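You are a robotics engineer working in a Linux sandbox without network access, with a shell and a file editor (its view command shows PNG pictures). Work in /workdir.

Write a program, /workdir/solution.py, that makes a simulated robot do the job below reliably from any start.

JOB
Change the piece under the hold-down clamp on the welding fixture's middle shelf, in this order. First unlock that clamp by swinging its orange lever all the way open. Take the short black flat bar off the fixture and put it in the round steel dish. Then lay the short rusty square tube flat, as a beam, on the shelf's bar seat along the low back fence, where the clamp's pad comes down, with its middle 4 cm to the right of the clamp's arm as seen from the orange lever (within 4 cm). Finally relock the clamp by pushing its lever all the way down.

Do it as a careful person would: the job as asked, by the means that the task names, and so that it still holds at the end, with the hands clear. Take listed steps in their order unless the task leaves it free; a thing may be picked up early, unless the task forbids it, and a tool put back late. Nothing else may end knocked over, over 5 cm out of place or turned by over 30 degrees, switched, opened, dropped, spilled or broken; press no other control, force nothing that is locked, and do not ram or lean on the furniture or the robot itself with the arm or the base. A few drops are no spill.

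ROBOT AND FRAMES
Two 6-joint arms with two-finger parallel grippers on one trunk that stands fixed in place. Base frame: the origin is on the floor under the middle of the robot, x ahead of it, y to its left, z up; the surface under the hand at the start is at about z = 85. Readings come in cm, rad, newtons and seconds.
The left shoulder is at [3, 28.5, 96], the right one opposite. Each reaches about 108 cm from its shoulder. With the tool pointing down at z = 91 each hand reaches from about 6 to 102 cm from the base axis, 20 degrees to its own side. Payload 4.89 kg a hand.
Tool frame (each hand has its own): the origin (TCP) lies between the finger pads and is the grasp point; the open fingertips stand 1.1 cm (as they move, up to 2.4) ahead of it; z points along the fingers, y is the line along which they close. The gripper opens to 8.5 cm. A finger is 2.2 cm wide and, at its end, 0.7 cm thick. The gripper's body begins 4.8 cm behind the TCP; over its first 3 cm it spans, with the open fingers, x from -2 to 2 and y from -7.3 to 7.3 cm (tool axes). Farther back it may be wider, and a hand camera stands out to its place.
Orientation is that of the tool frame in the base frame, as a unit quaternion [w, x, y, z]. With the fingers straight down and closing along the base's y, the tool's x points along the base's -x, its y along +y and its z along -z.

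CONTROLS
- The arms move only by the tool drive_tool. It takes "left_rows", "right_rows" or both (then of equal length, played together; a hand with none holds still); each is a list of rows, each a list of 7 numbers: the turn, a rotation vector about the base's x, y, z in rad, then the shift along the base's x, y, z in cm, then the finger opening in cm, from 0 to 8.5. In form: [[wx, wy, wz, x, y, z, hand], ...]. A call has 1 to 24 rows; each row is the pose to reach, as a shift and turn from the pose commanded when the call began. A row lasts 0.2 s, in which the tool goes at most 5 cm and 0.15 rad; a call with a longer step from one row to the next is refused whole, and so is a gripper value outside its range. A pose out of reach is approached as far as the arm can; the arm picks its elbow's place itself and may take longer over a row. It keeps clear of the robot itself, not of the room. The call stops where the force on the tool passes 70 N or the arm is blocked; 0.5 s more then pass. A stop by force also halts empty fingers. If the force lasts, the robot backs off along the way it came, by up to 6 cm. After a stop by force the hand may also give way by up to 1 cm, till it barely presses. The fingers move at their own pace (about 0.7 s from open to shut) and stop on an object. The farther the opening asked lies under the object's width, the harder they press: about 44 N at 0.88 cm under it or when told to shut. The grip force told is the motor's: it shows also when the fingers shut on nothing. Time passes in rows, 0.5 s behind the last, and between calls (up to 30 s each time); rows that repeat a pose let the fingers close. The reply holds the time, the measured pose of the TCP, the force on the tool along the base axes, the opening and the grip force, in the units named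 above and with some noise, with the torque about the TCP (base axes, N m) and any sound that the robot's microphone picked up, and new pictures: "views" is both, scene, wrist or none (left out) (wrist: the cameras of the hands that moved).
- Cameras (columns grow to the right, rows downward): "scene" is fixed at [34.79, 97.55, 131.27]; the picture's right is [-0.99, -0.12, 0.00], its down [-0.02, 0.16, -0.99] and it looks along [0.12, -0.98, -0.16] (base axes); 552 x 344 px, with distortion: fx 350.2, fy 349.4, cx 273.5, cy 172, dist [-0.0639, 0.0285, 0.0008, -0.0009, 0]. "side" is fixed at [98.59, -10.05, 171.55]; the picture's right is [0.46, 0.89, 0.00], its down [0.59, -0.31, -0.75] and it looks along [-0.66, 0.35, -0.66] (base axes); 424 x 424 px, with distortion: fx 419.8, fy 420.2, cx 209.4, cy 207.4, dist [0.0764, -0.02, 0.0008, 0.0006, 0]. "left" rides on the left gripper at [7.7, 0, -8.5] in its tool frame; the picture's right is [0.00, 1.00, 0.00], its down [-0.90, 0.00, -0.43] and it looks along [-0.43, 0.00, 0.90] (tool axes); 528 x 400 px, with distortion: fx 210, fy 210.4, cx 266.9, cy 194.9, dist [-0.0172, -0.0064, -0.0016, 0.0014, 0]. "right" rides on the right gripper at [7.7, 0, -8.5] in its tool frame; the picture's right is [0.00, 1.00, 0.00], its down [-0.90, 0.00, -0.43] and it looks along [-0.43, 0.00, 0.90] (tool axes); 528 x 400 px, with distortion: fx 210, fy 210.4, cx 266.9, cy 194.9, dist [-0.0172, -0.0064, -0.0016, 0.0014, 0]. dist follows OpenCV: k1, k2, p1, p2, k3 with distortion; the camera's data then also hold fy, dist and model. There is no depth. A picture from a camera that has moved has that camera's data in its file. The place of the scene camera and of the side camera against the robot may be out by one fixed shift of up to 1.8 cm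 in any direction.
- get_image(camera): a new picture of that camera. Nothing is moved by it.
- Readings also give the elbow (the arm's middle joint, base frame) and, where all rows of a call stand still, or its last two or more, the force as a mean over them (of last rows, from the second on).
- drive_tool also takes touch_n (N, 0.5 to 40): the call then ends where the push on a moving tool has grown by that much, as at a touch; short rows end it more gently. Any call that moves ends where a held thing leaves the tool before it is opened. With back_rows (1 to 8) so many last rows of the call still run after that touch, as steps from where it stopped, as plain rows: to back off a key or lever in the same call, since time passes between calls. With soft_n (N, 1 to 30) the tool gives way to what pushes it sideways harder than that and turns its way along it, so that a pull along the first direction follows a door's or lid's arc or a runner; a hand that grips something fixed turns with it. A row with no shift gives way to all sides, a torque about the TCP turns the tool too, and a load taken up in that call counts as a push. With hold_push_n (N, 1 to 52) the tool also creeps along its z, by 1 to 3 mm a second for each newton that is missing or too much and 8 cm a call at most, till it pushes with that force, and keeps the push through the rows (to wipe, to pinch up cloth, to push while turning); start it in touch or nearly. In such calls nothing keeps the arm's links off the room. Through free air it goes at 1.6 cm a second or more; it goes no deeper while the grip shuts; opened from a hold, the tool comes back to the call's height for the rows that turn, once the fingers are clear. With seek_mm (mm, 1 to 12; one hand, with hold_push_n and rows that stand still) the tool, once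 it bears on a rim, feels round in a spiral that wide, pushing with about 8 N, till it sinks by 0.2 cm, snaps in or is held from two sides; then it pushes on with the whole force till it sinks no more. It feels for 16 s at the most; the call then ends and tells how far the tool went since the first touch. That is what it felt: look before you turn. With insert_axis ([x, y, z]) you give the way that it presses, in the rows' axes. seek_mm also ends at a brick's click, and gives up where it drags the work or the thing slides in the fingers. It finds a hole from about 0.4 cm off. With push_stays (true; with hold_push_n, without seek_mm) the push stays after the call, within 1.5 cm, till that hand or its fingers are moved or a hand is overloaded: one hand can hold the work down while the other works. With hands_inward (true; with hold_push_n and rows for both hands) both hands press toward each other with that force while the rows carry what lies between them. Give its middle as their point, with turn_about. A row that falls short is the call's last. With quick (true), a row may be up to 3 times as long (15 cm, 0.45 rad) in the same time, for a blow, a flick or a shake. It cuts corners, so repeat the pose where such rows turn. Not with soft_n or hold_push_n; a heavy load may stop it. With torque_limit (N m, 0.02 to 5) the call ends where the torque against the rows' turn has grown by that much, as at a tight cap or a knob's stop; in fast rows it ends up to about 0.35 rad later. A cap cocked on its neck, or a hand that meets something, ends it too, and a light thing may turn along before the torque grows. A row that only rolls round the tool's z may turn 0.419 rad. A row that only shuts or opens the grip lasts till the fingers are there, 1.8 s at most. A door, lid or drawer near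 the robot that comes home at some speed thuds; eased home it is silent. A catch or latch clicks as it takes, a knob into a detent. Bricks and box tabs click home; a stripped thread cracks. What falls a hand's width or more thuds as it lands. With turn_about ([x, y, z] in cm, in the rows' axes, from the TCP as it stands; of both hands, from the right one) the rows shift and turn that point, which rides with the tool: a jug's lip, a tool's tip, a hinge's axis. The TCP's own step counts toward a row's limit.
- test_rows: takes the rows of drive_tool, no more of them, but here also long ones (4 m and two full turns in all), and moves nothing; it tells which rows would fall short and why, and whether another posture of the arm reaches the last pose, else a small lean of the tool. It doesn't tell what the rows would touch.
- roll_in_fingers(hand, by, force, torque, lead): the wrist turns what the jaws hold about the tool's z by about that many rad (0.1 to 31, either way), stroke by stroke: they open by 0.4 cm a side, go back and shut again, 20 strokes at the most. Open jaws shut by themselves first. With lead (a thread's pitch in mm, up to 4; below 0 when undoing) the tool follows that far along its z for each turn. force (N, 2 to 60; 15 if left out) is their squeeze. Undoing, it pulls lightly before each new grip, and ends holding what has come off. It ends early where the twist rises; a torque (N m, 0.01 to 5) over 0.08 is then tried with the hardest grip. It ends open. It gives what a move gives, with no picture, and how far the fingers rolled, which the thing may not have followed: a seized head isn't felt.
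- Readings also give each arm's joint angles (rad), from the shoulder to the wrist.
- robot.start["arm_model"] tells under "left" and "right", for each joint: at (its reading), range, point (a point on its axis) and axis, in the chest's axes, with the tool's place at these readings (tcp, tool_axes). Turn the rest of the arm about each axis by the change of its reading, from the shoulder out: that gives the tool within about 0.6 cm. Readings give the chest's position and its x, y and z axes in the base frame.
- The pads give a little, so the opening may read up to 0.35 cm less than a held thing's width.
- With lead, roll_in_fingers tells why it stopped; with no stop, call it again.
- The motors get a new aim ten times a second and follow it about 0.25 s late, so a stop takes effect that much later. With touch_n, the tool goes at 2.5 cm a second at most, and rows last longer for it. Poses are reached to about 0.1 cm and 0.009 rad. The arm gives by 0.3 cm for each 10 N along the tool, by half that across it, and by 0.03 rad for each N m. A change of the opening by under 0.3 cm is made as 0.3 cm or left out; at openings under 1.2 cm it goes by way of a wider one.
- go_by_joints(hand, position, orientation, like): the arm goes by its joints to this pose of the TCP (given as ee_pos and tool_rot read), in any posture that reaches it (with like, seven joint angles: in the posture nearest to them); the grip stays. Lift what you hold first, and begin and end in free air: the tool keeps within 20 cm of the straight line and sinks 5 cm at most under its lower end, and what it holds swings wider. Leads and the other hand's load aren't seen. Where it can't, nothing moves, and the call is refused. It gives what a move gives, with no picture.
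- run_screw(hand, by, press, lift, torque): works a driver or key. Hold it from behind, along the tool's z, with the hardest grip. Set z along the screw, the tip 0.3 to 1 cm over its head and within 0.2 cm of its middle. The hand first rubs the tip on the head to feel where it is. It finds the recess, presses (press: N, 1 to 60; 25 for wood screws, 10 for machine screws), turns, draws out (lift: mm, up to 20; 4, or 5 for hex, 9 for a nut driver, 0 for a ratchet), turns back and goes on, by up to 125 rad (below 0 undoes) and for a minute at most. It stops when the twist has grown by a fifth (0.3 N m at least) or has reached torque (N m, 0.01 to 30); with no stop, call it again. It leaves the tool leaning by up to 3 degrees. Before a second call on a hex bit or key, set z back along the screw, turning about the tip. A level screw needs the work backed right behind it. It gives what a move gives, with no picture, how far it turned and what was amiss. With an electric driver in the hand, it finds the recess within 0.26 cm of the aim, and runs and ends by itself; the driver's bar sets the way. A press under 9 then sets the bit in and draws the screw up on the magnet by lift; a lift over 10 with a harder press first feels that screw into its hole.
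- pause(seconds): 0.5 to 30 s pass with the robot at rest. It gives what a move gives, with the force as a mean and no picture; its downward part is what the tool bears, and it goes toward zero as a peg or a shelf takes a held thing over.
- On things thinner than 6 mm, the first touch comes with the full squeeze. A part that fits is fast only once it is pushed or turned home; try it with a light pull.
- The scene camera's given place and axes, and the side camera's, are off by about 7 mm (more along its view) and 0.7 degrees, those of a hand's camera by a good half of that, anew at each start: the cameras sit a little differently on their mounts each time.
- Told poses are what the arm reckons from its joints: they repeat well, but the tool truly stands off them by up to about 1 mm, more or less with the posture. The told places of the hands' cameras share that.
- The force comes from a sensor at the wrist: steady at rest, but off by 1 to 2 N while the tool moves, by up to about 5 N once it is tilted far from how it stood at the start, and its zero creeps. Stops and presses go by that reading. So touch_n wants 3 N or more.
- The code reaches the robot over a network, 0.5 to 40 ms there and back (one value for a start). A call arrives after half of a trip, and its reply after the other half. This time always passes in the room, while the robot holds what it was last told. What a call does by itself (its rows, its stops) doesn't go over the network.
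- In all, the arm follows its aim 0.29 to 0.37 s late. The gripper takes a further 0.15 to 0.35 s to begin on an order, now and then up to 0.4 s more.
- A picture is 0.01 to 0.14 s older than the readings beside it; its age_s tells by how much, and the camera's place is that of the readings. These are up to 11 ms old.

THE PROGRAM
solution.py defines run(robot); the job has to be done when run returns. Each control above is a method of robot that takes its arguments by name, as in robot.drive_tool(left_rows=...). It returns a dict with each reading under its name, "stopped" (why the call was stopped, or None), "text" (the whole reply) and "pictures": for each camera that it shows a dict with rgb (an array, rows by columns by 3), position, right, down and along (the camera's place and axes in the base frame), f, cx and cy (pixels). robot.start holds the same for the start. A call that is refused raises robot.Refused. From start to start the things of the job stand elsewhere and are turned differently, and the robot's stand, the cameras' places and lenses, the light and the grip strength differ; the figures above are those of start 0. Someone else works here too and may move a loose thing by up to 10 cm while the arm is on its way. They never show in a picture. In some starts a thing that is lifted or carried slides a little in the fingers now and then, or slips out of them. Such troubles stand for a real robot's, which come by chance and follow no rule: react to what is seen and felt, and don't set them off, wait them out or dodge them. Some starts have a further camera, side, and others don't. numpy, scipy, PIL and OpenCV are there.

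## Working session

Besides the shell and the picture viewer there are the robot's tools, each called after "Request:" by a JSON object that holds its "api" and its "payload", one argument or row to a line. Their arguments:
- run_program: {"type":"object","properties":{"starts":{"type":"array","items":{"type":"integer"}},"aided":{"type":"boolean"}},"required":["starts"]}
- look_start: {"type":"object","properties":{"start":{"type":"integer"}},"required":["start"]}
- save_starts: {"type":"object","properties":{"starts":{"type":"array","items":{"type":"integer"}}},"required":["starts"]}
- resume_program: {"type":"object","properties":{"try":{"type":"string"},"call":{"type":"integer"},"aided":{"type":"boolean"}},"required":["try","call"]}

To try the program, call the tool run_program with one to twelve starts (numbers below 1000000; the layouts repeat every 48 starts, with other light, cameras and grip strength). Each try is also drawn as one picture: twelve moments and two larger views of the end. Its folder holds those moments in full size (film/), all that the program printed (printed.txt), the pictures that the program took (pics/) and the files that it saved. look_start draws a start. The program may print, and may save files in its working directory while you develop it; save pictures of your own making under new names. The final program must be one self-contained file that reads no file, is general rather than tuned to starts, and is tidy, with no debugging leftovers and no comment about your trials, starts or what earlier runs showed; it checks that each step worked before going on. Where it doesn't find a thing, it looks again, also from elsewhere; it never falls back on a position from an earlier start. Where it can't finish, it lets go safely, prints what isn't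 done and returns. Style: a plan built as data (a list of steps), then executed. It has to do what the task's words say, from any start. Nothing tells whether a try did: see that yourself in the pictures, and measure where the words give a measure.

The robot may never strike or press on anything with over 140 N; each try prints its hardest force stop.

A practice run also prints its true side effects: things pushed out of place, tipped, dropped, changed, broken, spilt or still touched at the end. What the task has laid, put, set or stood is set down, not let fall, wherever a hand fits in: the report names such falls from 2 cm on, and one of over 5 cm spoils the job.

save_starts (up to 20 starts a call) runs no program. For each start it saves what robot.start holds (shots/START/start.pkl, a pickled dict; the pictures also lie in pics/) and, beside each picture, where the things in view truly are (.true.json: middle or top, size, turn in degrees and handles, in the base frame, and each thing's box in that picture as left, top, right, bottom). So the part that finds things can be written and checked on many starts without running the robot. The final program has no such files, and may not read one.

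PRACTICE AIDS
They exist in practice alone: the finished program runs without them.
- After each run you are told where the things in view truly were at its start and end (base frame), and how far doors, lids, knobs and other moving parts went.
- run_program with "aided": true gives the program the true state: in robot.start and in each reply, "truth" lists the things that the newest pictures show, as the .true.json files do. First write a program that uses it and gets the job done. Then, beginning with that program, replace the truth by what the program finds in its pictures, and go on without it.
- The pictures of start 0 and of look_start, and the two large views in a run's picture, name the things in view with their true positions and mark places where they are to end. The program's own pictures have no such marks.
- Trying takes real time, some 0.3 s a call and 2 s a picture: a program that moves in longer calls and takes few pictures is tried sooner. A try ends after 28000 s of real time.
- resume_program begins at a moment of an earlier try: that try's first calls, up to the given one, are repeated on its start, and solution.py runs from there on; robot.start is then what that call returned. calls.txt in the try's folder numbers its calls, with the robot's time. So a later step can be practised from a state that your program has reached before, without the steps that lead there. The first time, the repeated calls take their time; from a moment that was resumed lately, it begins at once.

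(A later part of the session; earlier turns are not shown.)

```bash
cd /workdir && cat dev/parts/a_head.py dev/parts/b_arm.py
```

```text
"""Change the piece under the hold-down clamp on the welding fixture's middle shelf.

The job is the list PLAN at the end of this file.  Lengths are in cm and angles in degrees,
joint angles excepted; a pose is a 4 x 4 matrix in the base frame.  The clamp's frame has its
origin on the lever's pivot, x along the clamp's arm, y to the left and z up.  A piece's frame
has its origin in the piece's middle and x along its length.
"""
import copy
import itertools
from collections import namedtuple
from contextlib import suppress

import cv2
import numpy as np
from scipy import ndimage
from scipy.optimize import least_squares
from scipy.spatial.distance import cdist
from scipy.spatial.transform import Rotation

# ------------------------------------------------------------------ the shapes of things

Piece = namedtuple("Piece", "name size pose")
BAR = Piece("flat bar", np.array([12.0, 3.2, 1.2]), None)
TUBE = Piece("square tube", np.array([12.0, 2.5, 2.5]), None)

TABLE_Z = 85.0
HOLE_PITCH, HOLE_RADIUS = 5.0, 0.8
DISH_RIM, DISH_HEIGHT, DISH_FLOOR = 7.4, 4.2, 6.4
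DISH_SEAT_Z = 2.0       # the bar is longer than the floor is wide and bears on the wall this high up

# In the clamp's frame.
TABLE_TOP, TABLE_FRONT, TABLE_RIGHT, TABLE_LEFT = -34.1, -30.0, -55.0, 45.0
PLATE_TOP, PLATE_FRONT = -32.9, 0.85
SHELF_TOP, SHELF_FRONT, SHELF_BACK, SHELF_RIGHT, SHELF_LEFT = -6.8, -5.55, 15.0, -8.15, 6.6
FENCE_FACE, FENCE_RIGHT, FENCE_LEFT, FENCE_TOP = 11.9, -4.7, 7.4, -1.75
HANDLE_MIDDLE, HANDLE_SIZE = np.array([-9.05, 0.0, -2.7]), np.array([6.6, 1.2, 2.0])
LEVER_SHUT, LEVER_OPEN = 0.0, 58.0
TUBE_OFFSET = -4.0

# Boxes as (x from, x to, y from, y to, z from, z to).
FIXTURE_BOXES = [
    (-200, 200, -200, 200, -60, TABLE_TOP),
    (PLATE_FRONT - 0.2, 19, -43.3, 47.3, TABLE_TOP, PLATE_TOP),
    *((x - 1.25, x + 1.25, y - 1.25, y + 1.25, PLATE_TOP, -30.1)                # pins in the base plate
      for x, y in ((2.7, -16.3), (12.7, -11.3), (2.7, 23.7), (12.7, 18.7))),
    (2.7, 15, -2.9, 9.2, PLATE_TOP, -31.1),                                   # flanges on it
    (7, 20, -42, -30, PLATE_TOP, -31), (6.5, 20, 38.5, 50, PLATE_TOP, -31),
    (SHELF_FRONT, SHELF_BACK, SHELF_RIGHT - 0.5, SHELF_LEFT, -7.8, SHELF_TOP),
    (FENCE_FACE, 12.5, FENCE_RIGHT - 0.8, FENCE_LEFT, SHELF_TOP, FENCE_TOP),
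    (-4.7, 3.3, -1.6, 1.6, SHELF_TOP, 1.0),                                 # the clamp's body
    (7, 12.5, -0.5, 5, TABLE_TOP, -7.8),                                    # the shelf's leg
    (-3.6, 23, -33, -20, -16, -14), (-3.9, 23, 20.5, 33.5, -16, -14),       # side shelves
    (8.5, 14, -29, -23.5, TABLE_TOP, -16), (8.5, 14, 25, 30.5, TABLE_TOP, -16),
    (9.5, 15, -40.5, -35, TABLE_TOP, 12), (9.5, 15, 40, 45.5, TABLE_TOP, 12),   # tall posts
    (7.5, 15, -50, -24, 11, 27), (7.5, 15, 26.5, 52, 11, 27),               # their heads
    (3.5, 8, -50, -24.5, 17, 22), (3, 8, 27, 52, 12.5, 22),                 # and clamps
    (-29, -15, -71, -57.5, TABLE_TOP, -27), (0, 45, -68, -53, TABLE_TOP, -28),  # spare stock
]
# What would pass for a piece's edge, or hide a piece: on the table and the base plate, and on the shelf.
LOW_CLUTTER = FIXTURE_BOXES[2:] + [(PLATE_FRONT - 0.3, PLATE_FRONT + 0.3, -43, 47, TABLE_TOP, PLATE_TOP)]
SHELF_CLUTTER = [
    *((SHELF_FRONT, SHELF_BACK, y - 0.2, y + 0.2, -7.6, SHELF_TOP) for y in (SHELF_RIGHT, SHELF_LEFT)),
    (SHELF_FRONT - 0.2, SHELF_FRONT + 0.2, SHELF_RIGHT, SHELF_LEFT, -7.6, SHELF_TOP),
    (-5.2, 3, -2.5, 2.5, SHELF_TOP, -6.4), (-4.7, 3.3, -1, 1, SHELF_TOP, 0),
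]
SHUT_CLAMP_BOXES = [(-12.4, -4, -0.7, 0.7, -3.8, -1.0), (1, 11.8, -1.2, 1.2, -4.5, 1.5)]
OPEN_CLAMP_BOXES = [(-10, -5.5, -0.7, 0.7, 4.5, 10), (-7.5, 0, -1.5, 1.5, -1, 5.5),
                    (-0.5, 4.5, -1.2, 1.2, -2, 9), (0, 7.5, -1.0, 1.0, 5, 9)]
MAST_BOXES = [(-12, 3, -5, 5, 60, 150), (-12, 10, -10, 10, 138, 162)]       # in the base frame


class Trouble(Exception):
    """Something did not go as meant; the step it happened in may be tried again."""


class NoWay(Trouble):
    """No free way was found for an arm, and it has not moved."""


# ------------------------------------------------------------------ poses

def shift(x=0.0, y=0.0, z=0.0):
    pose = np.eye(4)
    pose[:3, 3] = x, y, z
    return pose


def turn(axis, degrees):
    pose = np.eye(4)
    pose[:3, :3] = Rotation.from_euler(axis, degrees, degrees=True).as_matrix()
    return pose


def apply(pose, points):
    """Points (n x 3) carried by one pose or by a stack of poses."""
    return np.asarray(points, float) @ np.swapaxes(pose[..., :3, :3], -1, -2) + pose[..., None, :3, 3]


def relative(frame, pose):
    return np.linalg.inv(frame) @ pose


def heading(pose):
    return np.degrees(np.arctan2(pose[1, 0], pose[0, 0]))


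def gap(first, second):
    """Distance and angle between two poses, or between two stacks of them."""
    cosine = (np.sum(first[..., :3, :3] * second[..., :3, :3], axis=(-1, -2)) - 1) / 2
    return (np.linalg.norm(first[..., :3, 3] - second[..., :3, 3], axis=-1),
            np.degrees(np.arccos(np.clip(cosine, -1, 1))))


def between(first, second, shares):
    """Poses on the straight way from one pose to another."""
    shares = np.asarray(shares, float)[:, None]
    spin = Rotation.from_matrix(second[:3, :3] @ first[:3, :3].T).as_rotvec()
    poses = np.tile(np.eye(4), (len(shares), 1, 1))
    poses[:, :3, :3] = Rotation.from_rotvec(shares * spin).as_matrix() @ first[:3, :3]
    poses[:, :3, 3] = first[:3, 3] + shares * (second[:3, 3] - first[:3, 3])
    return poses


def corners(piece):
    return apply(piece.pose, list(itertools.product(*zip(-piece.size / 2, piece.size / 2))))


def resting(piece, pose, floor):
    """The pose, raised or lowered until the piece's lowest corner is at the height floor."""
    return shift(z=floor - corners(piece._replace(pose=pose))[:, 2].min()) @ pose


DOWN = turn("y", 180)       # fingers down, the camera looking ahead along x


# ------------------------------------------------------------------ the arm

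HOME = np.array([33.0, 48.0, 134.0])        # where the left hand waits; the right one opposite
FINGER_HALF_WIDTH = 1.1
STANCE_WEIGHTS = np.array([1, 1, 1, 20, 20, 10])    # the way in cm for a unit step of each part of a stance


def finger_reach(opening):
    """How far the fingertips stand ahead of the TCP; they swing on links 5.7 cm long."""
    return np.sqrt(5.7 ** 2 - (opening / 2 - 0.55) ** 2) - 3.27


def hand_balls(opening, fingers=True):
    """Balls (x, y, z, radius in the tool frame) that cover the hand and its camera."""
    half, tip = opening / 2, finger_reach(opening)
    balls = [(0, 0, -10.5, 3.9), (0, 0, -13.5, 3.9), (0, 0, -6.5, 2.3), (8.3, 0, -9.6, 2.3),
             (5.3, 0, -11, 1.3), (-4.1, 0, -8.8, 1.3), (-4.1, 0, -10.6, 1.3)]
    for side in (-1, 1):
        balls += [(0, side * 2.6, -6.5, 2.0), (0, side * (4.2 + 0.3 * half), -6.3, 1.8)]
        if fingers:
            balls += [(0, side * (half + 1.5), tip - 5.0, 1.6)]
            balls += [(x, side * (half + 0.35), tip - z, 0.35)
                      for x in (-0.8, 0, 0.8) for z in (0.3, 1.1, 1.9, 2.7, 3.5)]
    return np.array(balls, float)


def piece_balls(piece):
    """Balls that cover a piece."""
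    length, width, height = piece.size
    spots = [(x, y, 0) for x in np.linspace(-1, 1, 7) * (length - height) / 2
             for y in {(width - height) / 2, (height - width) / 2}]
    return np.column_stack([apply(piece.pose, spots), np.full(len(spots), 0.65 * height)])


class Linkage:
    """One arm's kinematics, with the elbow up; the right arm is the left one's mirror image.

    A stance is the TCP's x, y and z with the wrist's pitch, bend and roll.  Between two stances
    the TCP goes straight and the wrist stays within its range.
    """

    SPARE_REACH, SPARE_TURN = 0.35, 0.1
    INNER_BALLS = 28        # the balls of the shoulder, the upper arm and the forearm come first

    def __init__(self, start, side):
        model = start["arm_model"][side]
        points, joints = np.array(model["point"]), [0, 1, 3, 4, 5, 6]
        across = np.array(model["axis"][1])

        def planar(first, second):
            return np.linalg.norm(np.cross(points[second] - points[first], across))

        self.sign = np.array([1.0, 1.0 if side == "left" else -1.0, 1.0])
        self.base = points[0] + start["chest position"]
        self.upper, self.fore = planar(1, 3), planar(3, 4)
        self.offset = abs((points[5] - points[0]) @ across)
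        self.link = abs((points[6] - points[5]) @ model["axis"][5])
        self.tool = abs((model["tcp"] - points[5]) @ model["axis"][6])
        self.limits = np.array(model["range"])[joints]
        self.limits[4] = np.radians([14, 166])      # clear of the wrist's singular postures

    def joints(self, poses, spare=1.0):
        """Joint angles for a stack of tool poses; NaN where they leave less than that much to spare."""
        x, z = poses[:, :3, 0] * self.sign, poses[:, :3, 2] * self.sign
        wrist = (poses[:, :3, 3] - self.base) * self.sign - self.tool * z
        with np.errstate(invalid="ignore"):
            out = np.sqrt(wrist[:, 0] ** 2 + wrist[:, 1] ** 2 - self.offset ** 2)
        swing = np.arctan2(wrist[:, 1], wrist[:, 0]) + np.arctan2(self.offset, out)
        cos, sin = np.cos(swing), np.sin(swing)
        pitch = np.arctan2(z[:, 0] * cos + z[:, 1] * sin, -z[:, 2])
        link = np.column_stack([cos * np.cos(pitch), sin * np.cos(pitch), np.sin(pitch)])
        out, up = out - self.link * np.cos(pitch), wrist[:, 2] - self.link * np.sin(pitch)
        span = np.hypot(out, up)
        elbow = np.arccos(np.clip((span ** 2 - self.upper ** 2 - self.fore ** 2)
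                                  / (2 * self.upper * self.fore), -1, 1))
        shoulder = np.arctan2(out, up) - np.arctan2(self.fore * np.sin(elbow),
                                                    self.upper + self.fore * np.cos(elbow))
        angles = np.column_stack([
            -swing, shoulder, elbow, pitch + shoulder + elbow,
            np.arccos(np.clip(z[:, 0] * sin - z[:, 1] * cos, -1, 1)),
            np.arctan2(np.sum(np.cross(link, x) * z, axis=1), -np.sum(link * x, axis=1))])
        left = np.minimum(angles - self.limits[:, 0], self.limits[:, 1] - angles).min(axis=1) / self.SPARE_TURN
        left = np.minimum(left, (self.upper + self.fore - span) / self.SPARE_REACH)
        angles[~(np.minimum(left, (out + self.link * np.cos(pitch)) / 12) > spare)] = np.nan
        return angles

    def stances(self, poses):
        angles = self.joints(poses, -np.inf)
        return np.column_stack([poses[:, :3, 3], angles[:, 3] - angles[:, 1] - angles[:, 2], angles[:, 4:]])

    def poses(self, stances):
        x, y, _ = ((stances[:, :3] - self.base) * self.sign).T
        aside = (self.offset + self.tool * np.cos(stances[:, 4])) / np.hypot(x, y)
        swing = np.arctan2(y, x) + np.arcsin(np.clip(aside, -1, 1))
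        poses = self.posture(np.column_stack([-swing, 0 * x, 0 * x, stances[:, 3:]]))[0]
        poses[:, :3, 3] = stances[:, :3]
        return poses

    def posture(self, angles):
        """For a stack of joint angles: the tool poses, and balls that cover the links."""
        swing, shoulder, elbow, wrist_1, wrist_2, roll = (angles[:, [k]] for k in range(6))
        up = np.array([0.0, 0.0, 1.0])
        out = np.hstack([np.cos(swing), -np.sin(swing), 0 * swing])
        inward = np.cross(out, up)
        pitch = wrist_1 - shoulder - elbow
        link = np.cos(pitch) * out + np.sin(pitch) * up
        z = np.sin(wrist_2) * (np.sin(pitch) * out - np.cos(pitch) * up) + np.cos(wrist_2) * inward
        x = -np.cos(roll) * link + np.sin(roll) * np.cross(z, link)
        knee = self.upper * (np.sin(shoulder) * out + np.cos(shoulder) * up)
        end = knee + self.fore * (np.sin(shoulder + elbow) * out + np.cos(shoulder + elbow) * up)
        cuff = end + self.offset * inward
        wrist = cuff + self.link * link
        rods = [(0 * out, 13.8 * inward, 6.2, 3), (13.8 * inward, knee + 13.8 * inward, 5.3, 8),
                (knee + 14.7 * inward, knee + 2.7 * inward, 5.7, 3),
                (knee + 0.7 * inward, end + 0.09 * (end - knee) + 0.7 * inward, 4.0, 14),
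                (end - 1.3 * inward, cuff, 4.2, 6), (cuff - link, wrist + link, 4.2, 5),
                (wrist - 2 * z, wrist + 8 * z, 4.2, 5)]
        centres = np.stack([a + (b - a) * s for a, b, _, n in rods for s in np.linspace(0, 1, n)], axis=1)
        radii = np.concatenate([np.full(n, radius) for _, _, radius, n in rods])
        poses = np.tile(np.eye(4), (len(angles), 1, 1))
        poses[:, :3, 0], poses[:, :3, 2] = x * self.sign, z * self.sign
        poses[:, :3, 1] = np.cross(poses[:, :3, 2], poses[:, :3, 0])
        poses[:, :3, 3] = self.base + (wrist + self.tool * z) * self.sign
        return poses, self.base + centres * self.sign, radii


class Arm:
    """Drives one arm and keeps its readings."""

    def __init__(self, robot, side):
        self.robot, self.side = robot, side
        self.linkage = Linkage(robot.start, side)
        self.mount = np.eye(4)      # correction of the camera's pose, found by calibration
        self.table_tone = np.array([4.5, 0.06])     # how bright and how red the table is to that camera
        self.load = None            # the piece held, with its pose in the tool frame
        self.home = shift(*HOME * self.linkage.sign) @ DOWN
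        self.read(robot.start)
        self.aim, self.opening = self.pose, min(self.width, 8.5)

    def read(self, reply):
        w, x, y, z = reply[self.side + "_tool_rot"]
        self.pose = shift(*reply[self.side + "_ee_pos"])
        self.pose[:3, :3] = Rotation.from_quat([x, y, z, w]).as_matrix()
        self.width = reply[self.side + "_grip_width"]

    def play(self, poses, **options):
        """One call through the poses; tells why it was stopped, or None."""
        rows = [[*Rotation.from_matrix(pose[:3, :3] @ self.aim[:3, :3].T).as_rotvec().tolist(),
                 *(pose[:3, 3] - self.aim[:3, 3]).tolist(), float(self.opening)] for pose in poses]
        try:
            reply = self.robot.drive_tool(**{self.side + "_rows": rows}, **options)
        except self.robot.Refused as refusal:
            raise Trouble(f"a move was refused: {refusal}") from refusal
        self.read(reply)
        self.aim = self.pose if reply["stopped"] else poses[-1]
        return reply["stopped"]

    @staticmethod
    def effort(curve):
        """Shares of a curve of poses, and the way in cm up to each; a turn counts as way too."""
        shares = np.linspace(0, 1, 41)
        poses = curve(shares)
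        distance, angle = gap(poses[:-1], poses[1:])
        return shares, np.concatenate([[0], np.cumsum(np.maximum(distance, angle / 1.9) + 1e-6)])

    def sweep(self, curve, pace):
        """Through free air along curve(shares), easing in and out, at most pace cm a row."""
        shares, way = self.effort(curve)
        calls = int(way[-1] / pace // 15) + 1
        count = int(np.ceil(1.5 * way[-1] / pace / calls))
        time = np.arange(1, count + 1) / count
        for call in range(calls):
            poses = list(curve(np.interp((call + time * time * (3 - 2 * time)) / calls * way[-1], way, shares)))
            stopped = self.play(poses + poses[-1:])
            if stopped:
                raise Trouble(f"the {self.side} arm was held up: {stopped}")
        if gap(self.pose, self.aim)[0] > 0.25:
            self.play([self.aim] * 4)
        if gap(self.pose, self.aim)[0] > 1.0:
            self.aim = self.pose
            raise Trouble(f"the {self.side} arm fell short of its aim")

    def glide(self, target, pace=2.5):
        start = self.aim
        self.sweep(lambda shares: between(start, target, shares), pace)

    def feel_along(self, curve, newtons, pace):
        """Along a short curve in one call, unless something is touched; tells whether it was."""
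        count = int(np.clip(np.ceil(self.effort(curve)[1][-1] / pace), 2, 22))
        poses = list(curve(np.arange(1, count + 1) / count))
        return bool(self.play(poses + poses[-1:] * 2, touch_n=newtons))

    def feel(self, target, newtons=6.0, pace=0.5):
        start = self.aim
        return self.feel_along(lambda shares: between(start, target, shares), newtons, pace)

    def set_fingers(self, opening):
        widening, self.opening = opening > self.opening, opening
        self.play([self.aim])
        self.play([self.aim] * 3)
        if widening:        # on letting go the robot stays where it stands
            self.aim = self.pose

    def look(self):
        picture = self.robot.get_image(camera=self.side)["pictures"][self.side]
        return View(picture, self)


# ------------------------------------------------------------------ keeping clear

def box_distance(points, boxes):
    """From each point to the nearest of the boxes; negative inside one."""
    boxes = np.asarray(boxes, np.float32).reshape(-1, 3, 2)
    points = points.astype(np.float32)[..., None, :]
    outside = np.maximum(boxes[..., 0] - points, points - boxes[..., 1])
    distance = np.linalg.norm(np.maximum(outside, 0), axis=-1) + np.minimum(outside.max(axis=-1), 0)
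    return distance.min(axis=-1)


def ball_distance(points, balls):
    """From each point to the nearest of the balls."""
    distances = cdist(points.reshape(-1, 3), balls[:, :3]) - balls[:, 3]
    return distances.min(axis=1, initial=100.0).reshape(points.shape[:-1])


def grow_trees(ends, advance, lowest, rounds):
    """A way between two stances, from trees grown out of both until they meet; or None."""
    random = np.random.default_rng(0)
    trees = [[[end]] for end in ends]       # each tree is a list of the ways from its root

    def grow(tree, aim):
        way = tree[np.linalg.norm((np.array([way[-1] for way in tree]) - aim) * STANCE_WEIGHTS, axis=1).argmin()]
        end = advance(way[-1], aim)
        if not np.allclose(end, way[-1]):
            way = way + [end]
            tree.append(way)
        return way

    for count in range(rounds):
        side = count % 2
        aim = ends[0] + random.uniform(size=2).repeat(3) * (ends[1] - ends[0])
        aim += random.normal(size=6) * min(5 + count / 10, 14) / STANCE_WEIGHTS
        aim[0] = max(aim[0], lowest)
        first = grow(trees[side], aim if count else ends[1])
        second = grow(trees[1 - side], first[-1])
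        if np.allclose(first[-1], second[-1]):
            return (first + second[-2::-1])[::-1 if side else 1]
    return None


def shorten(way, advance):
    """Leaves out the corners of a way that can be spared, and draws the others in."""
    for share in (0.5, 0.5, 0.25):
        index = 1
        while index < len(way) - 1:
            before, corner, after = way[index - 1:index + 2]
            drawn_in = corner + share * ((before + after) / 2 - corner)
            if np.allclose(advance(before, after), after):
                del way[index]
                continue
            if np.allclose(advance(before, drawn_in), drawn_in) and np.allclose(advance(drawn_in, after), after):
                way[index] = drawn_in
            index += 1
    return way


class Room:
    """What stands around the arms, and ways between it.  One arm works while the other is home."""

    MARGIN = 3.0

    def __init__(self, arms):
        self.arms = arms
        self.clamp = None           # the clamp's frame
        self.lever = LEVER_SHUT     # the lever's angle; None while it is not known
        self.dish = None            # the pose of the dish's foot
        self.pieces = {}            # the pieces that lie somewhere, by name

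    def local(self, pose):
        return relative(self.clamp, pose)

    def on_shelf(self, pose):
        return self.local(pose)[2, 3] > SHELF_TOP - 3

    def in_dish(self, pose):
        return self.dish is not None and gap(pose, self.dish @ shift(z=DISH_SEAT_Z))[0] < 2.8

    def clamp_boxes(self):
        return ((SHUT_CLAMP_BOXES if self.lever != LEVER_OPEN else [])
                + (OPEN_CLAMP_BOXES if self.lever != LEVER_SHUT else []))

    def boxes(self):
        return FIXTURE_BOXES + self.clamp_boxes()

    def fixture_distance(self, points, boxes=None):
        return box_distance(apply(np.linalg.inv(self.clamp), points), boxes or self.boxes())

    def loose_balls(self, skip=None):
        balls = [piece_balls(piece) for piece in self.pieces.values() if piece.name != skip]
        if self.dish is not None:
            ring = np.linspace(0, 2 * np.pi, 40, endpoint=False)
            for radius, height in ((DISH_FLOOR + 0.6, 1.2), (DISH_FLOOR + 0.8, 2.4), (DISH_RIM, DISH_HEIGHT - 0.4)):
                spots = np.column_stack([np.cos(ring), np.sin(ring), 0 * ring]) * radius + [0, 0, height]
                balls.append(np.column_stack([apply(self.dish, spots), np.full(len(ring), 0.5)]))
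        return np.vstack(balls + [np.empty((0, 4))])

    def waiting_balls(self, arm):
        """Balls round the other arm as it stands at home."""
        other = self.arms[arm is self.arms[0]]
        _, centres, radii = other.linkage.posture(other.linkage.joints(other.home[None]))
        hand = hand_balls(8.5)
        return np.column_stack([np.vstack([centres[0], apply(other.home, hand[:, :3])]),
                                np.concatenate([radii, hand[:, 3]]) + 2])

    def clearance(self, arm, angles, opening=None, load=None, fingers=True, skip=None, boxes=None):
        """For each set of joint angles the least free space round the arm; -100 if out of reach."""
        result, valid = np.full(len(angles), -100.0), ~np.isnan(angles).any(axis=1)
        if not valid.any():
            return result
        poses, links, link_radii = arm.linkage.posture(angles[valid])
        carried = hand_balls(max(arm.width, arm.opening) if opening is None else opening, fingers)
        if load is not None:
            carried = np.vstack([carried, piece_balls(load)])
        hand, inner = apply(poses, carried[:, :3]), Linkage.INNER_BALLS
        own = np.linalg.norm(hand[:, :, None] - links[:, None, :inner], axis=-1) - link_radii[:inner]
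        points, radii = np.hstack([links, hand])[:, 3:], np.concatenate([link_radii, carried[:, 3]])[3:]
        free = np.minimum(box_distance(points, MAST_BOXES),
                          ball_distance(points, np.vstack([self.loose_balls(skip), self.waiting_balls(arm)])))
        if self.clamp is not None:
            free = np.minimum(free, self.fixture_distance(points, boxes))
        result[valid] = np.minimum((free - radii).min(axis=1), (own.min(axis=2) - carried[:, 3]).min(axis=1) + 1.0)
        return result

    def free_at(self, arm, poses, **hand):
        return self.clearance(arm, arm.linkage.joints(np.asarray(poses)), **hand)

    def free_along(self, arm, poses, **hand):
        """The least clearance on straight ways through the tool poses."""
        way = [poses[0][None]] + [between(a, b, np.linspace(0, 1, int(gap(a, b)[0] / 2.0) + 2)[1:])
                                  for a, b in zip(poses, poses[1:])]
        angles = arm.linkage.joints(np.concatenate(way))
        if np.isnan(angles).any() or np.abs(np.diff(angles, axis=0)).max(initial=0) > 1.0:
            return -100.0
        return self.clearance(arm, angles, **hand).min()

    def route(self, arm, target):
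        """The stances of a free way from where the arm is to the target, or None.

        A piece is carried no nearer to the table's edge than it is at either end of its way.
        """
        linkage, poses = arm.linkage, np.array([arm.aim, target])
        ends = linkage.stances(poses)
        at_ends = self.clearance(arm, linkage.joints(poses, -np.inf), load=arm.load)

        def advance(first, last):
            """The last free stance on the straight way between two."""
            way = np.linspace(first, last, int(np.linalg.norm((last - first) * STANCE_WEIGHTS) / 2.5) + 2)[1:]
            away = np.linalg.norm((way[:, None] - ends) * STANCE_WEIGHTS, axis=-1)
            needed = np.minimum(margin, (at_ends - 0.3 + 0.1 * np.maximum(away - 3, 0)).min(axis=1))
            angles = linkage.joints(linkage.poses(way), spare=0.3)
            for begin in range(0, len(way), 10):
                free = self.clearance(arm, angles[begin:begin + 10], load=arm.load) > needed[begin:begin + 10]
                if not free.all():
                    return np.vstack([first, way])[begin + free.argmin()]
            return last

        if not at_ends[1] > 0:
            return None
        for margin, back, rounds in ((self.MARGIN, 0, 200), (self.MARGIN / 2, 0, 200), (self.MARGIN / 2, 15, 600)):
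            way = grow_trees(ends, advance, ends[:, 0].min() - back if arm.load else 0, rounds)
            if way is not None:
                return shorten(way, advance)
        return None

    def travel(self, arm, target):
        """Moves the hand through free air to the target, once the other arm is home."""
        other = self.arms[arm is self.arms[0]]
        arm.aim = arm.pose
        way = self.route(arm, target)
        if way is None:
            raise NoWay(f"there is no free way for the {arm.side} arm")
        if target is not arm.home and gap(other.pose, other.home)[0] > 2:
            self.travel(other, other.home)
        for a, b in zip(way, way[1:]):
            arm.sweep(lambda shares: arm.linkage.poses(a + shares[:, None] * (b - a)), 3.0 if arm.load else 4.0)
```

```bash
cd /workdir && cat dev/parts/d_moves.py
```

```text
# ------------------------------------------------------------------ choosing how to move a piece

Hold = namedtuple("Hold", "cost grip width")        # grip: the tool's pose in the piece's frame
Move = namedtuple("Move", "cost arm hold spot")     # spot: the piece's pose at the end
Push = namedtuple("Push", "arm way")                # way: above, behind the piece, pushed, backed off, above
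Drag = namedtuple("Drag", "arm way")                # way: above, on the piece, dragged, above

BODY_SPACE = 0.7                        # least space left round all of the arm but the fingers
TAKING_GAP, LEAVING_GAP = 2.2, 1.0      # how much wider than a piece the fingers open round it
SHELF_HAVEN = (8.5, -6.3, SHELF_TOP)    # the place on the shelf where a piece is easiest to take
PUSH_RUN_UP, PUSH_SLACK = 2.0, 0.4      # a push begins so far off a piece, and moves it so much too little


def make_hold(piece, end, roll, along, lean):
    """A grip along cm from the middle, leaning in over that end, the tips short of the far face."""
    width, depth = piece.size[1:] if roll % 180 == 0 else piece.size[:0:-1]
    angle, short = np.radians(lean), 1.3 if depth > 3 else 0.2
    rise = finger_reach(width) * np.cos(angle) + FINGER_HALF_WIDTH * abs(np.sin(angle)) + short - depth / 2
    grip = turn("z", end) @ turn("x", roll) @ shift(-along, 0, rise) @ turn("y", -lean) @ DOWN
    return Hold(0.6 * abs(along) + abs(lean) * (0.3 if depth < 2 else 0.08), grip, width)


def holds(piece):
    """The grips that will carry a piece, the firmest first; one on a bar's faces may lean far."""
    found, flat = [], piece.size[1] > piece.size[2]
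    for end, roll, along in itertools.product((0, 180), (0, 90, 180, 270), (0, 1.5, 2.5, 3, 3.5, 4, 4.5, 5, -3, -4.5)):
        leans = (0, 10, 23, 27, -10, -20, -35) + ((32, 38, 45, 55) if flat and roll % 180 and along > 3 else ())
        found += [make_hold(piece, end, roll, along, lean) for lean in leans]
    return sorted(found, key=lambda hold: hold.cost)


def ways_to_lie(piece, place, yaws, lean=50):
    """Spots (cost, pose) for a piece on a place; a bar may be left leaning on a long edge, to tip flat."""
    width, height = piece.size[1:]
    poses = [(0.0, shift(z=height / 2))]
    if width > height:
        poses += [(1.0, shift(y=-side * width / 2) @ turn("x", side * lean) @ shift(0, side * width / 2, height / 2))
                  for side in (-1, 1)]
    return [(cost, place @ turn("z", yaw) @ pose @ turn("x", roll))
            for cost, pose in poses for yaw in yaws for roll in range(0, 360, 180 if width > height else 90)]


def fingertips(tool, way, height=3.0):
    """Points on the shut fingertips, up to a height over the lowest, and the one that leads along a way."""
    across = np.linspace(-1, 1, 9)
    points = apply(tool, list(itertools.product(FINGER_HALF_WIDTH * across, 0.7 * across, [finger_reach(0)])))
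    points = points[points[:, 2] < points[:, 2].min() + height]
    return points, np.average(points, axis=0, weights=np.exp(points @ way / 0.1))


class Planner:
    """Finds an arm, a grip and a place for the next move of a piece."""

    def __init__(self, room):
        self.room = room
        self.random = np.random.default_rng(0)
        self.doubt = 0.0        # grows with each failure, so that the same move is not tried for ever

    def whim(self, count=None):
        return self.random.uniform(0, self.doubt, count)

    @staticmethod
    def hold_of(load):
        """The grip in which a piece is held."""
        return Hold(0.0, np.linalg.inv(load.pose), np.abs(load.pose[1, :3]) @ load.size)

    def way_in(self, tool, loaded):
        """Tool poses from free air to the pose in which a piece is taken or left."""
        if not self.room.on_shelf(tool):
            near = shift(z=2.7) @ tool if loaded else tool @ shift(z=-2.7)
            return [shift(z=6.3) @ near, near, tool]
        if tool[2, 2] > -0.5:
            steps = [(-6.5, -4.5, 2.5, 0), (-0.7, -1, 2, 0)] if loaded else [(-5.5, -3, 0, 0)]
        else:
            steps = [(-3.5, -6, 2.2, 10), (-0.7, -1, 2, 2)] if loaded else [(-0.5, -0.5, 6, 7), (0, 0, 1.5, 0)]
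        local = self.room.local(tool)
        return [self.room.clamp @ shift(*local[:3, 3] + (x, y, z)) @ turn("y", -tilt) @ shift(*-local[:3, 3]) @ local
                for x, y, z, tilt in steps] + [tool]

    def room_for(self, arm, piece, tools, openings):
        """For tool poses at a piece: the free space round arm and wrist, or -100 if they will not do."""
        free = self.room.free_at(arm, tools, opening=max(openings), fingers=False, skip=piece.name)
        free[free < BODY_SPACE] = -100
        for opening in openings:
            left = np.flatnonzero(free > 0)
            free[left[self.room.free_at(arm, tools[left], opening=opening, skip=piece.name) < 0.03]] = -100
        return free

    def can_enter(self, arm, piece, hold, tool, opening):
        """Whether the hand can come and go there, both empty and with the piece."""
        load = piece._replace(pose=np.linalg.inv(hold.grip))
        for loaded, width, carried in ((False, opening, None), (True, hold.width, load)):
            way = self.way_in(tool, loaded)
            if (self.room.free_along(arm, way, opening=width, skip=piece.name) < 0
                    or self.room.free_along(arm, way, opening=width, skip=piece.name, fingers=False) < BODY_SPACE
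                    or self.room.free_at(arm, way[:1], opening=width, load=carried, skip=piece.name)[0] < BODY_SPACE):
                return False
        return True

    def best_spot(self, arm, piece, hold, spots, start):
        """The cheapest of the spots (cost, pose) to leave a piece on that is held so, or None."""
        costs, poses = np.array([cost for cost, _ in spots]), np.array([pose for _, pose in spots])
        tools = poses @ hold.grip
        free = self.room_for(arm, piece, tools, (hold.width, hold.width + LEAVING_GAP))
        way = np.linalg.norm((arm.linkage.stances(tools) - arm.linkage.stances(start[None])) * STANCE_WEIGHTS, axis=1)
        costs = costs + 0.02 * way + 0.5 * np.maximum(4 - free, 0) + self.whim(len(costs))
        for index in sorted(np.flatnonzero(free > 0), key=costs.__getitem__)[:6]:
            if self.can_enter(arm, piece, hold, tools[index], hold.width + LEAVING_GAP):
                return Move(costs[index], arm, hold, poses[index])
        return None

    def best_move(self, piece, spots):
        """The cheapest way to carry a piece to one of the spots, or None."""
        best, choices = None, holds(piece)
        tools = np.array([piece.pose @ hold.grip for hold in choices])
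        for arm, extra in zip(self.room.arms, (0.0, 3.0)):
            for width in {hold.width for hold in choices}:
                fitting = np.flatnonzero([hold.width == width for hold in choices] & (tools[:, 2, 2] < 0.1))
                free = self.room_for(arm, piece, tools[fitting], (width, width + TAKING_GAP))
                for index, space in zip(fitting[free > 0], free[free > 0]):
                    hold = choices[index]
                    cost = extra + hold.cost + 0.5 * max(4 - space, 0) + self.whim()
                    if best is not None and cost >= best.cost:
                        continue
                    move = self.best_spot(arm, piece, hold, spots, tools[index])
                    if (move is not None and (best is None or cost + move.cost < best.cost)
                            and self.can_enter(arm, piece, hold, tools[index], width + TAKING_GAP)):
                        best = move._replace(cost=cost + move.cost)
        return best

    def best_push(self, piece, distance):
        """A way for the shut fingers to push a piece by its end, that far to the left; or None."""
        onward = piece.pose[:3, 0] * np.sign(piece.pose[1, 0] * distance)
        end = piece.pose[:3, 3] - onward * piece.size[0] / 2
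        low = corners(piece)[:, 2].min()
        frame = (shift(*end[:2], low + 0.75 * (end[2] - low))
                 @ turn("z", np.degrees(np.arctan2(onward[1], onward[0]))))
        stages = [(-PUSH_RUN_UP, 6), (-PUSH_RUN_UP, 0), (abs(distance), 0),
                  (abs(distance) - 1.2, 0), (abs(distance) - 1.2, 6)]
        costs, ways = [], []
        for yaw, dip, roll in itertools.product(range(-80, 81, 10), range(0, 76, 15), (0, 90, 180, 270)):
            tool = turn("z", yaw) @ turn("y", 90 + dip) @ turn("z", roll)
            points, lead = fingertips(tool, (1, 0, 0), 1.25 * (end[2] - low))
            tool = shift(-points[:, 0].max(), -lead[1], -points[:, 2].min()) @ tool
            ways.append([frame @ shift(x) @ tool @ shift(z=-back) for x, back in stages])
            costs.append(0.01 * abs(yaw) + 1.2 * (lead[2] - points[:, 2].min()))
        best = self.best_stroke(piece, np.array(ways), costs)
        return best and Push(*best)

    def best_stroke(self, piece, ways, costs):
        """The arm, and the cheapest of some ways for its shut fingers at a piece that is free; or None."""
        ranked = []
        for arm, extra in zip(self.room.arms, (0.0, 10.0)):
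            free = np.min([self.room_for(arm, piece, tools, [0.0]) for tools in ways.swapaxes(0, 1)], axis=0)
            ranked += [(extra + costs[index] - min(free[index], 3) + self.whim(), index, arm)
                       for index in np.flatnonzero(free > 0)]
        for _, index, arm in sorted(ranked, key=lambda entry: entry[0]):
            if self.room.free_along(arm, list(ways[index]), opening=0.0, skip=piece.name) > 0.1:
                return arm, ways[index]
        return None

    def dragged(self, piece, point, step):
        """Where a piece ends when a point of it is drawn along: it swivels past what its far part meets."""
        room, pose = self.room, piece.pose
        low = apply(np.linalg.inv(room.clamp), corners(piece))[:, 2].min()
        boxes = [box for box in room.boxes() if box[5] > low + 0.3 and box[5] != PLATE_TOP]
        others, balls = room.loose_balls(skip=piece.name), piece_balls(piece._replace(pose=np.eye(4)))
        swivels = np.array([turn("z", angle) for angle in (0, -4, 4, -8, 8)])

        def space(poses):
            points = apply(poses, balls[:, :3])
            return (np.minimum(room.fixture_distance(points, boxes), ball_distance(points, others) - 0.5)
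                    - balls[:, 3]).min(axis=-1)

        least, count = min(space(pose), 0) - 0.15, int(np.ceil(np.linalg.norm(step)))
        for index in range(count):
            poses = shift(*point + step * (index + 1) / count) @ swivels @ shift(*-point - step * index / count) @ pose
            free = space(poses) > least
            if not free.any():
                break
            pose = poses[free.argmax()]
        return pose

    def best_drag(self, piece):
        """A way for the shut fingers to bear on a piece's top and drag it into the open; or None."""
        room, choices = self.room, []
        havens = [room.clamp @ shift(*SHELF_HAVEN)] if room.on_shelf(piece.pose) else self.free_places(piece)

        def way_left(pose):
            return min(((haven - pose)[:3, 3] * (1, 1, 0) for haven in havens), key=np.linalg.norm)

        way, top = way_left(piece.pose), np.abs(piece.pose[2, 1:3]) @ piece.size[1:] / 2
        for along, angle in itertools.product((0, -2.5, 2.5, -4.8, 4.8), range(-80, 81, 20)):
            point = apply(piece.pose, [(along, 0, 0)])[0] + (0, 0, top)
            share = min(np.cos(np.radians(angle / 1.5)), 8 / (np.linalg.norm(way) + 0.1))
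            step = turn("z", angle)[:3, :3] @ way * share
            gain = np.linalg.norm(way) - np.linalg.norm(way_left(self.dragged(piece, point, step)))
            if gain > 0.5:
                choices.append((3 * self.whim() - gain - 0.15 * (point - piece.pose[:3, 3]) @ step / 8, point, step))
        costs, tools = [], []
        for yaw, dip, roll in itertools.product(range(-90, 91, 15), (15, 22, 30, 45, 65, 90), (0, 90, 180, 270)):
            tool = turn("z", yaw) @ turn("y", 90 + dip) @ turn("z", roll)
            points, lead = fingertips(tool, (0, 0, -1))
            tools.append(shift(-lead[0], -lead[1], -points[:, 2].min()) @ tool)
            costs.append(0.003 * abs(yaw) + 0.01 * (90 - dip))
        for _, point, step in sorted(choices, key=lambda choice: choice[0]):
            on = shift(*point) @ np.array(tools)
            above = shift(z=1.5) @ on @ shift(z=-3)
            ways = np.stack([above, on, shift(*step) @ on, shift(*step) @ above], axis=1)
            best = self.best_stroke(piece, ways, costs)
            if best:
                return Drag(*best)
        return None

    def best_relay(self, piece, goal_spots):
        """A move to a place on the table from which the piece can go on to its goal, or None."""
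        spots = self.table_spots(piece)
        for _ in range(10):
            move = self.best_move(piece, spots) if spots else None
            if move is None:
                return None
            flat = shift(*move.spot[:3, 3]) @ turn("z", heading(move.spot))
            if self.best_move(piece._replace(pose=resting(piece, flat, TABLE_Z)), goal_spots):
                return move
            spots = [(cost, pose) for cost, pose in spots
                     if gap(pose, move.spot)[0] > 2 or abs(pose[:3, 0] @ move.spot[:3, 0]) < 0.9]
        return None

    def dish_spots(self, piece):
        return ways_to_lie(piece, self.room.dish @ shift(z=DISH_SEAT_Z), range(0, 360, 15), lean=58)

    def seat(self, piece, offset=TUBE_OFFSET):
        """The piece's pose on the seat, that far along the fence from the clamp's arm."""
        width, height = piece.size[1:]
        return self.room.clamp @ shift(FENCE_FACE - 0.17 - width / 2, offset, SHELF_TOP + height / 2) @ turn("z", 90)

    def seat_spots(self, piece):
        """On the seat; or, for a hand that cannot get over it, short of it, to be pushed on."""
        places = [(0.0, self.seat(piece)), (6.0, self.seat(piece, TUBE_OFFSET - 2.2))]
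        return [(cost, pose) for cost, place in places
                for _, pose in ways_to_lie(piece, place @ shift(z=-piece.size[2] / 2), (0, 180))]

    def free_places(self, piece):
        """Places on the table with room all round, the best first."""
        others, found = self.room.loose_balls(skip=piece.name), []
        for x, y in itertools.product((-19, -14), range(-36, 25, 6)):
            place = self.room.clamp @ shift(x, y, TABLE_TOP)
            space = ball_distance(place[None, :3, 3], others)[0]
            if space > 10:
                found.append((0.3 * max(13 - space, 0) + 0.03 * abs(y + 12) + 0.1 * abs(x + 19), place))
        return [place for _, place in sorted(found, key=lambda entry: entry[0])]

    def table_spots(self, piece):
        return [(0.12 * rank + cost, pose) for rank, place in enumerate(self.free_places(piece)[:8])
                for cost, pose in ways_to_lie(piece, place, range(0, 360, 45))]
```

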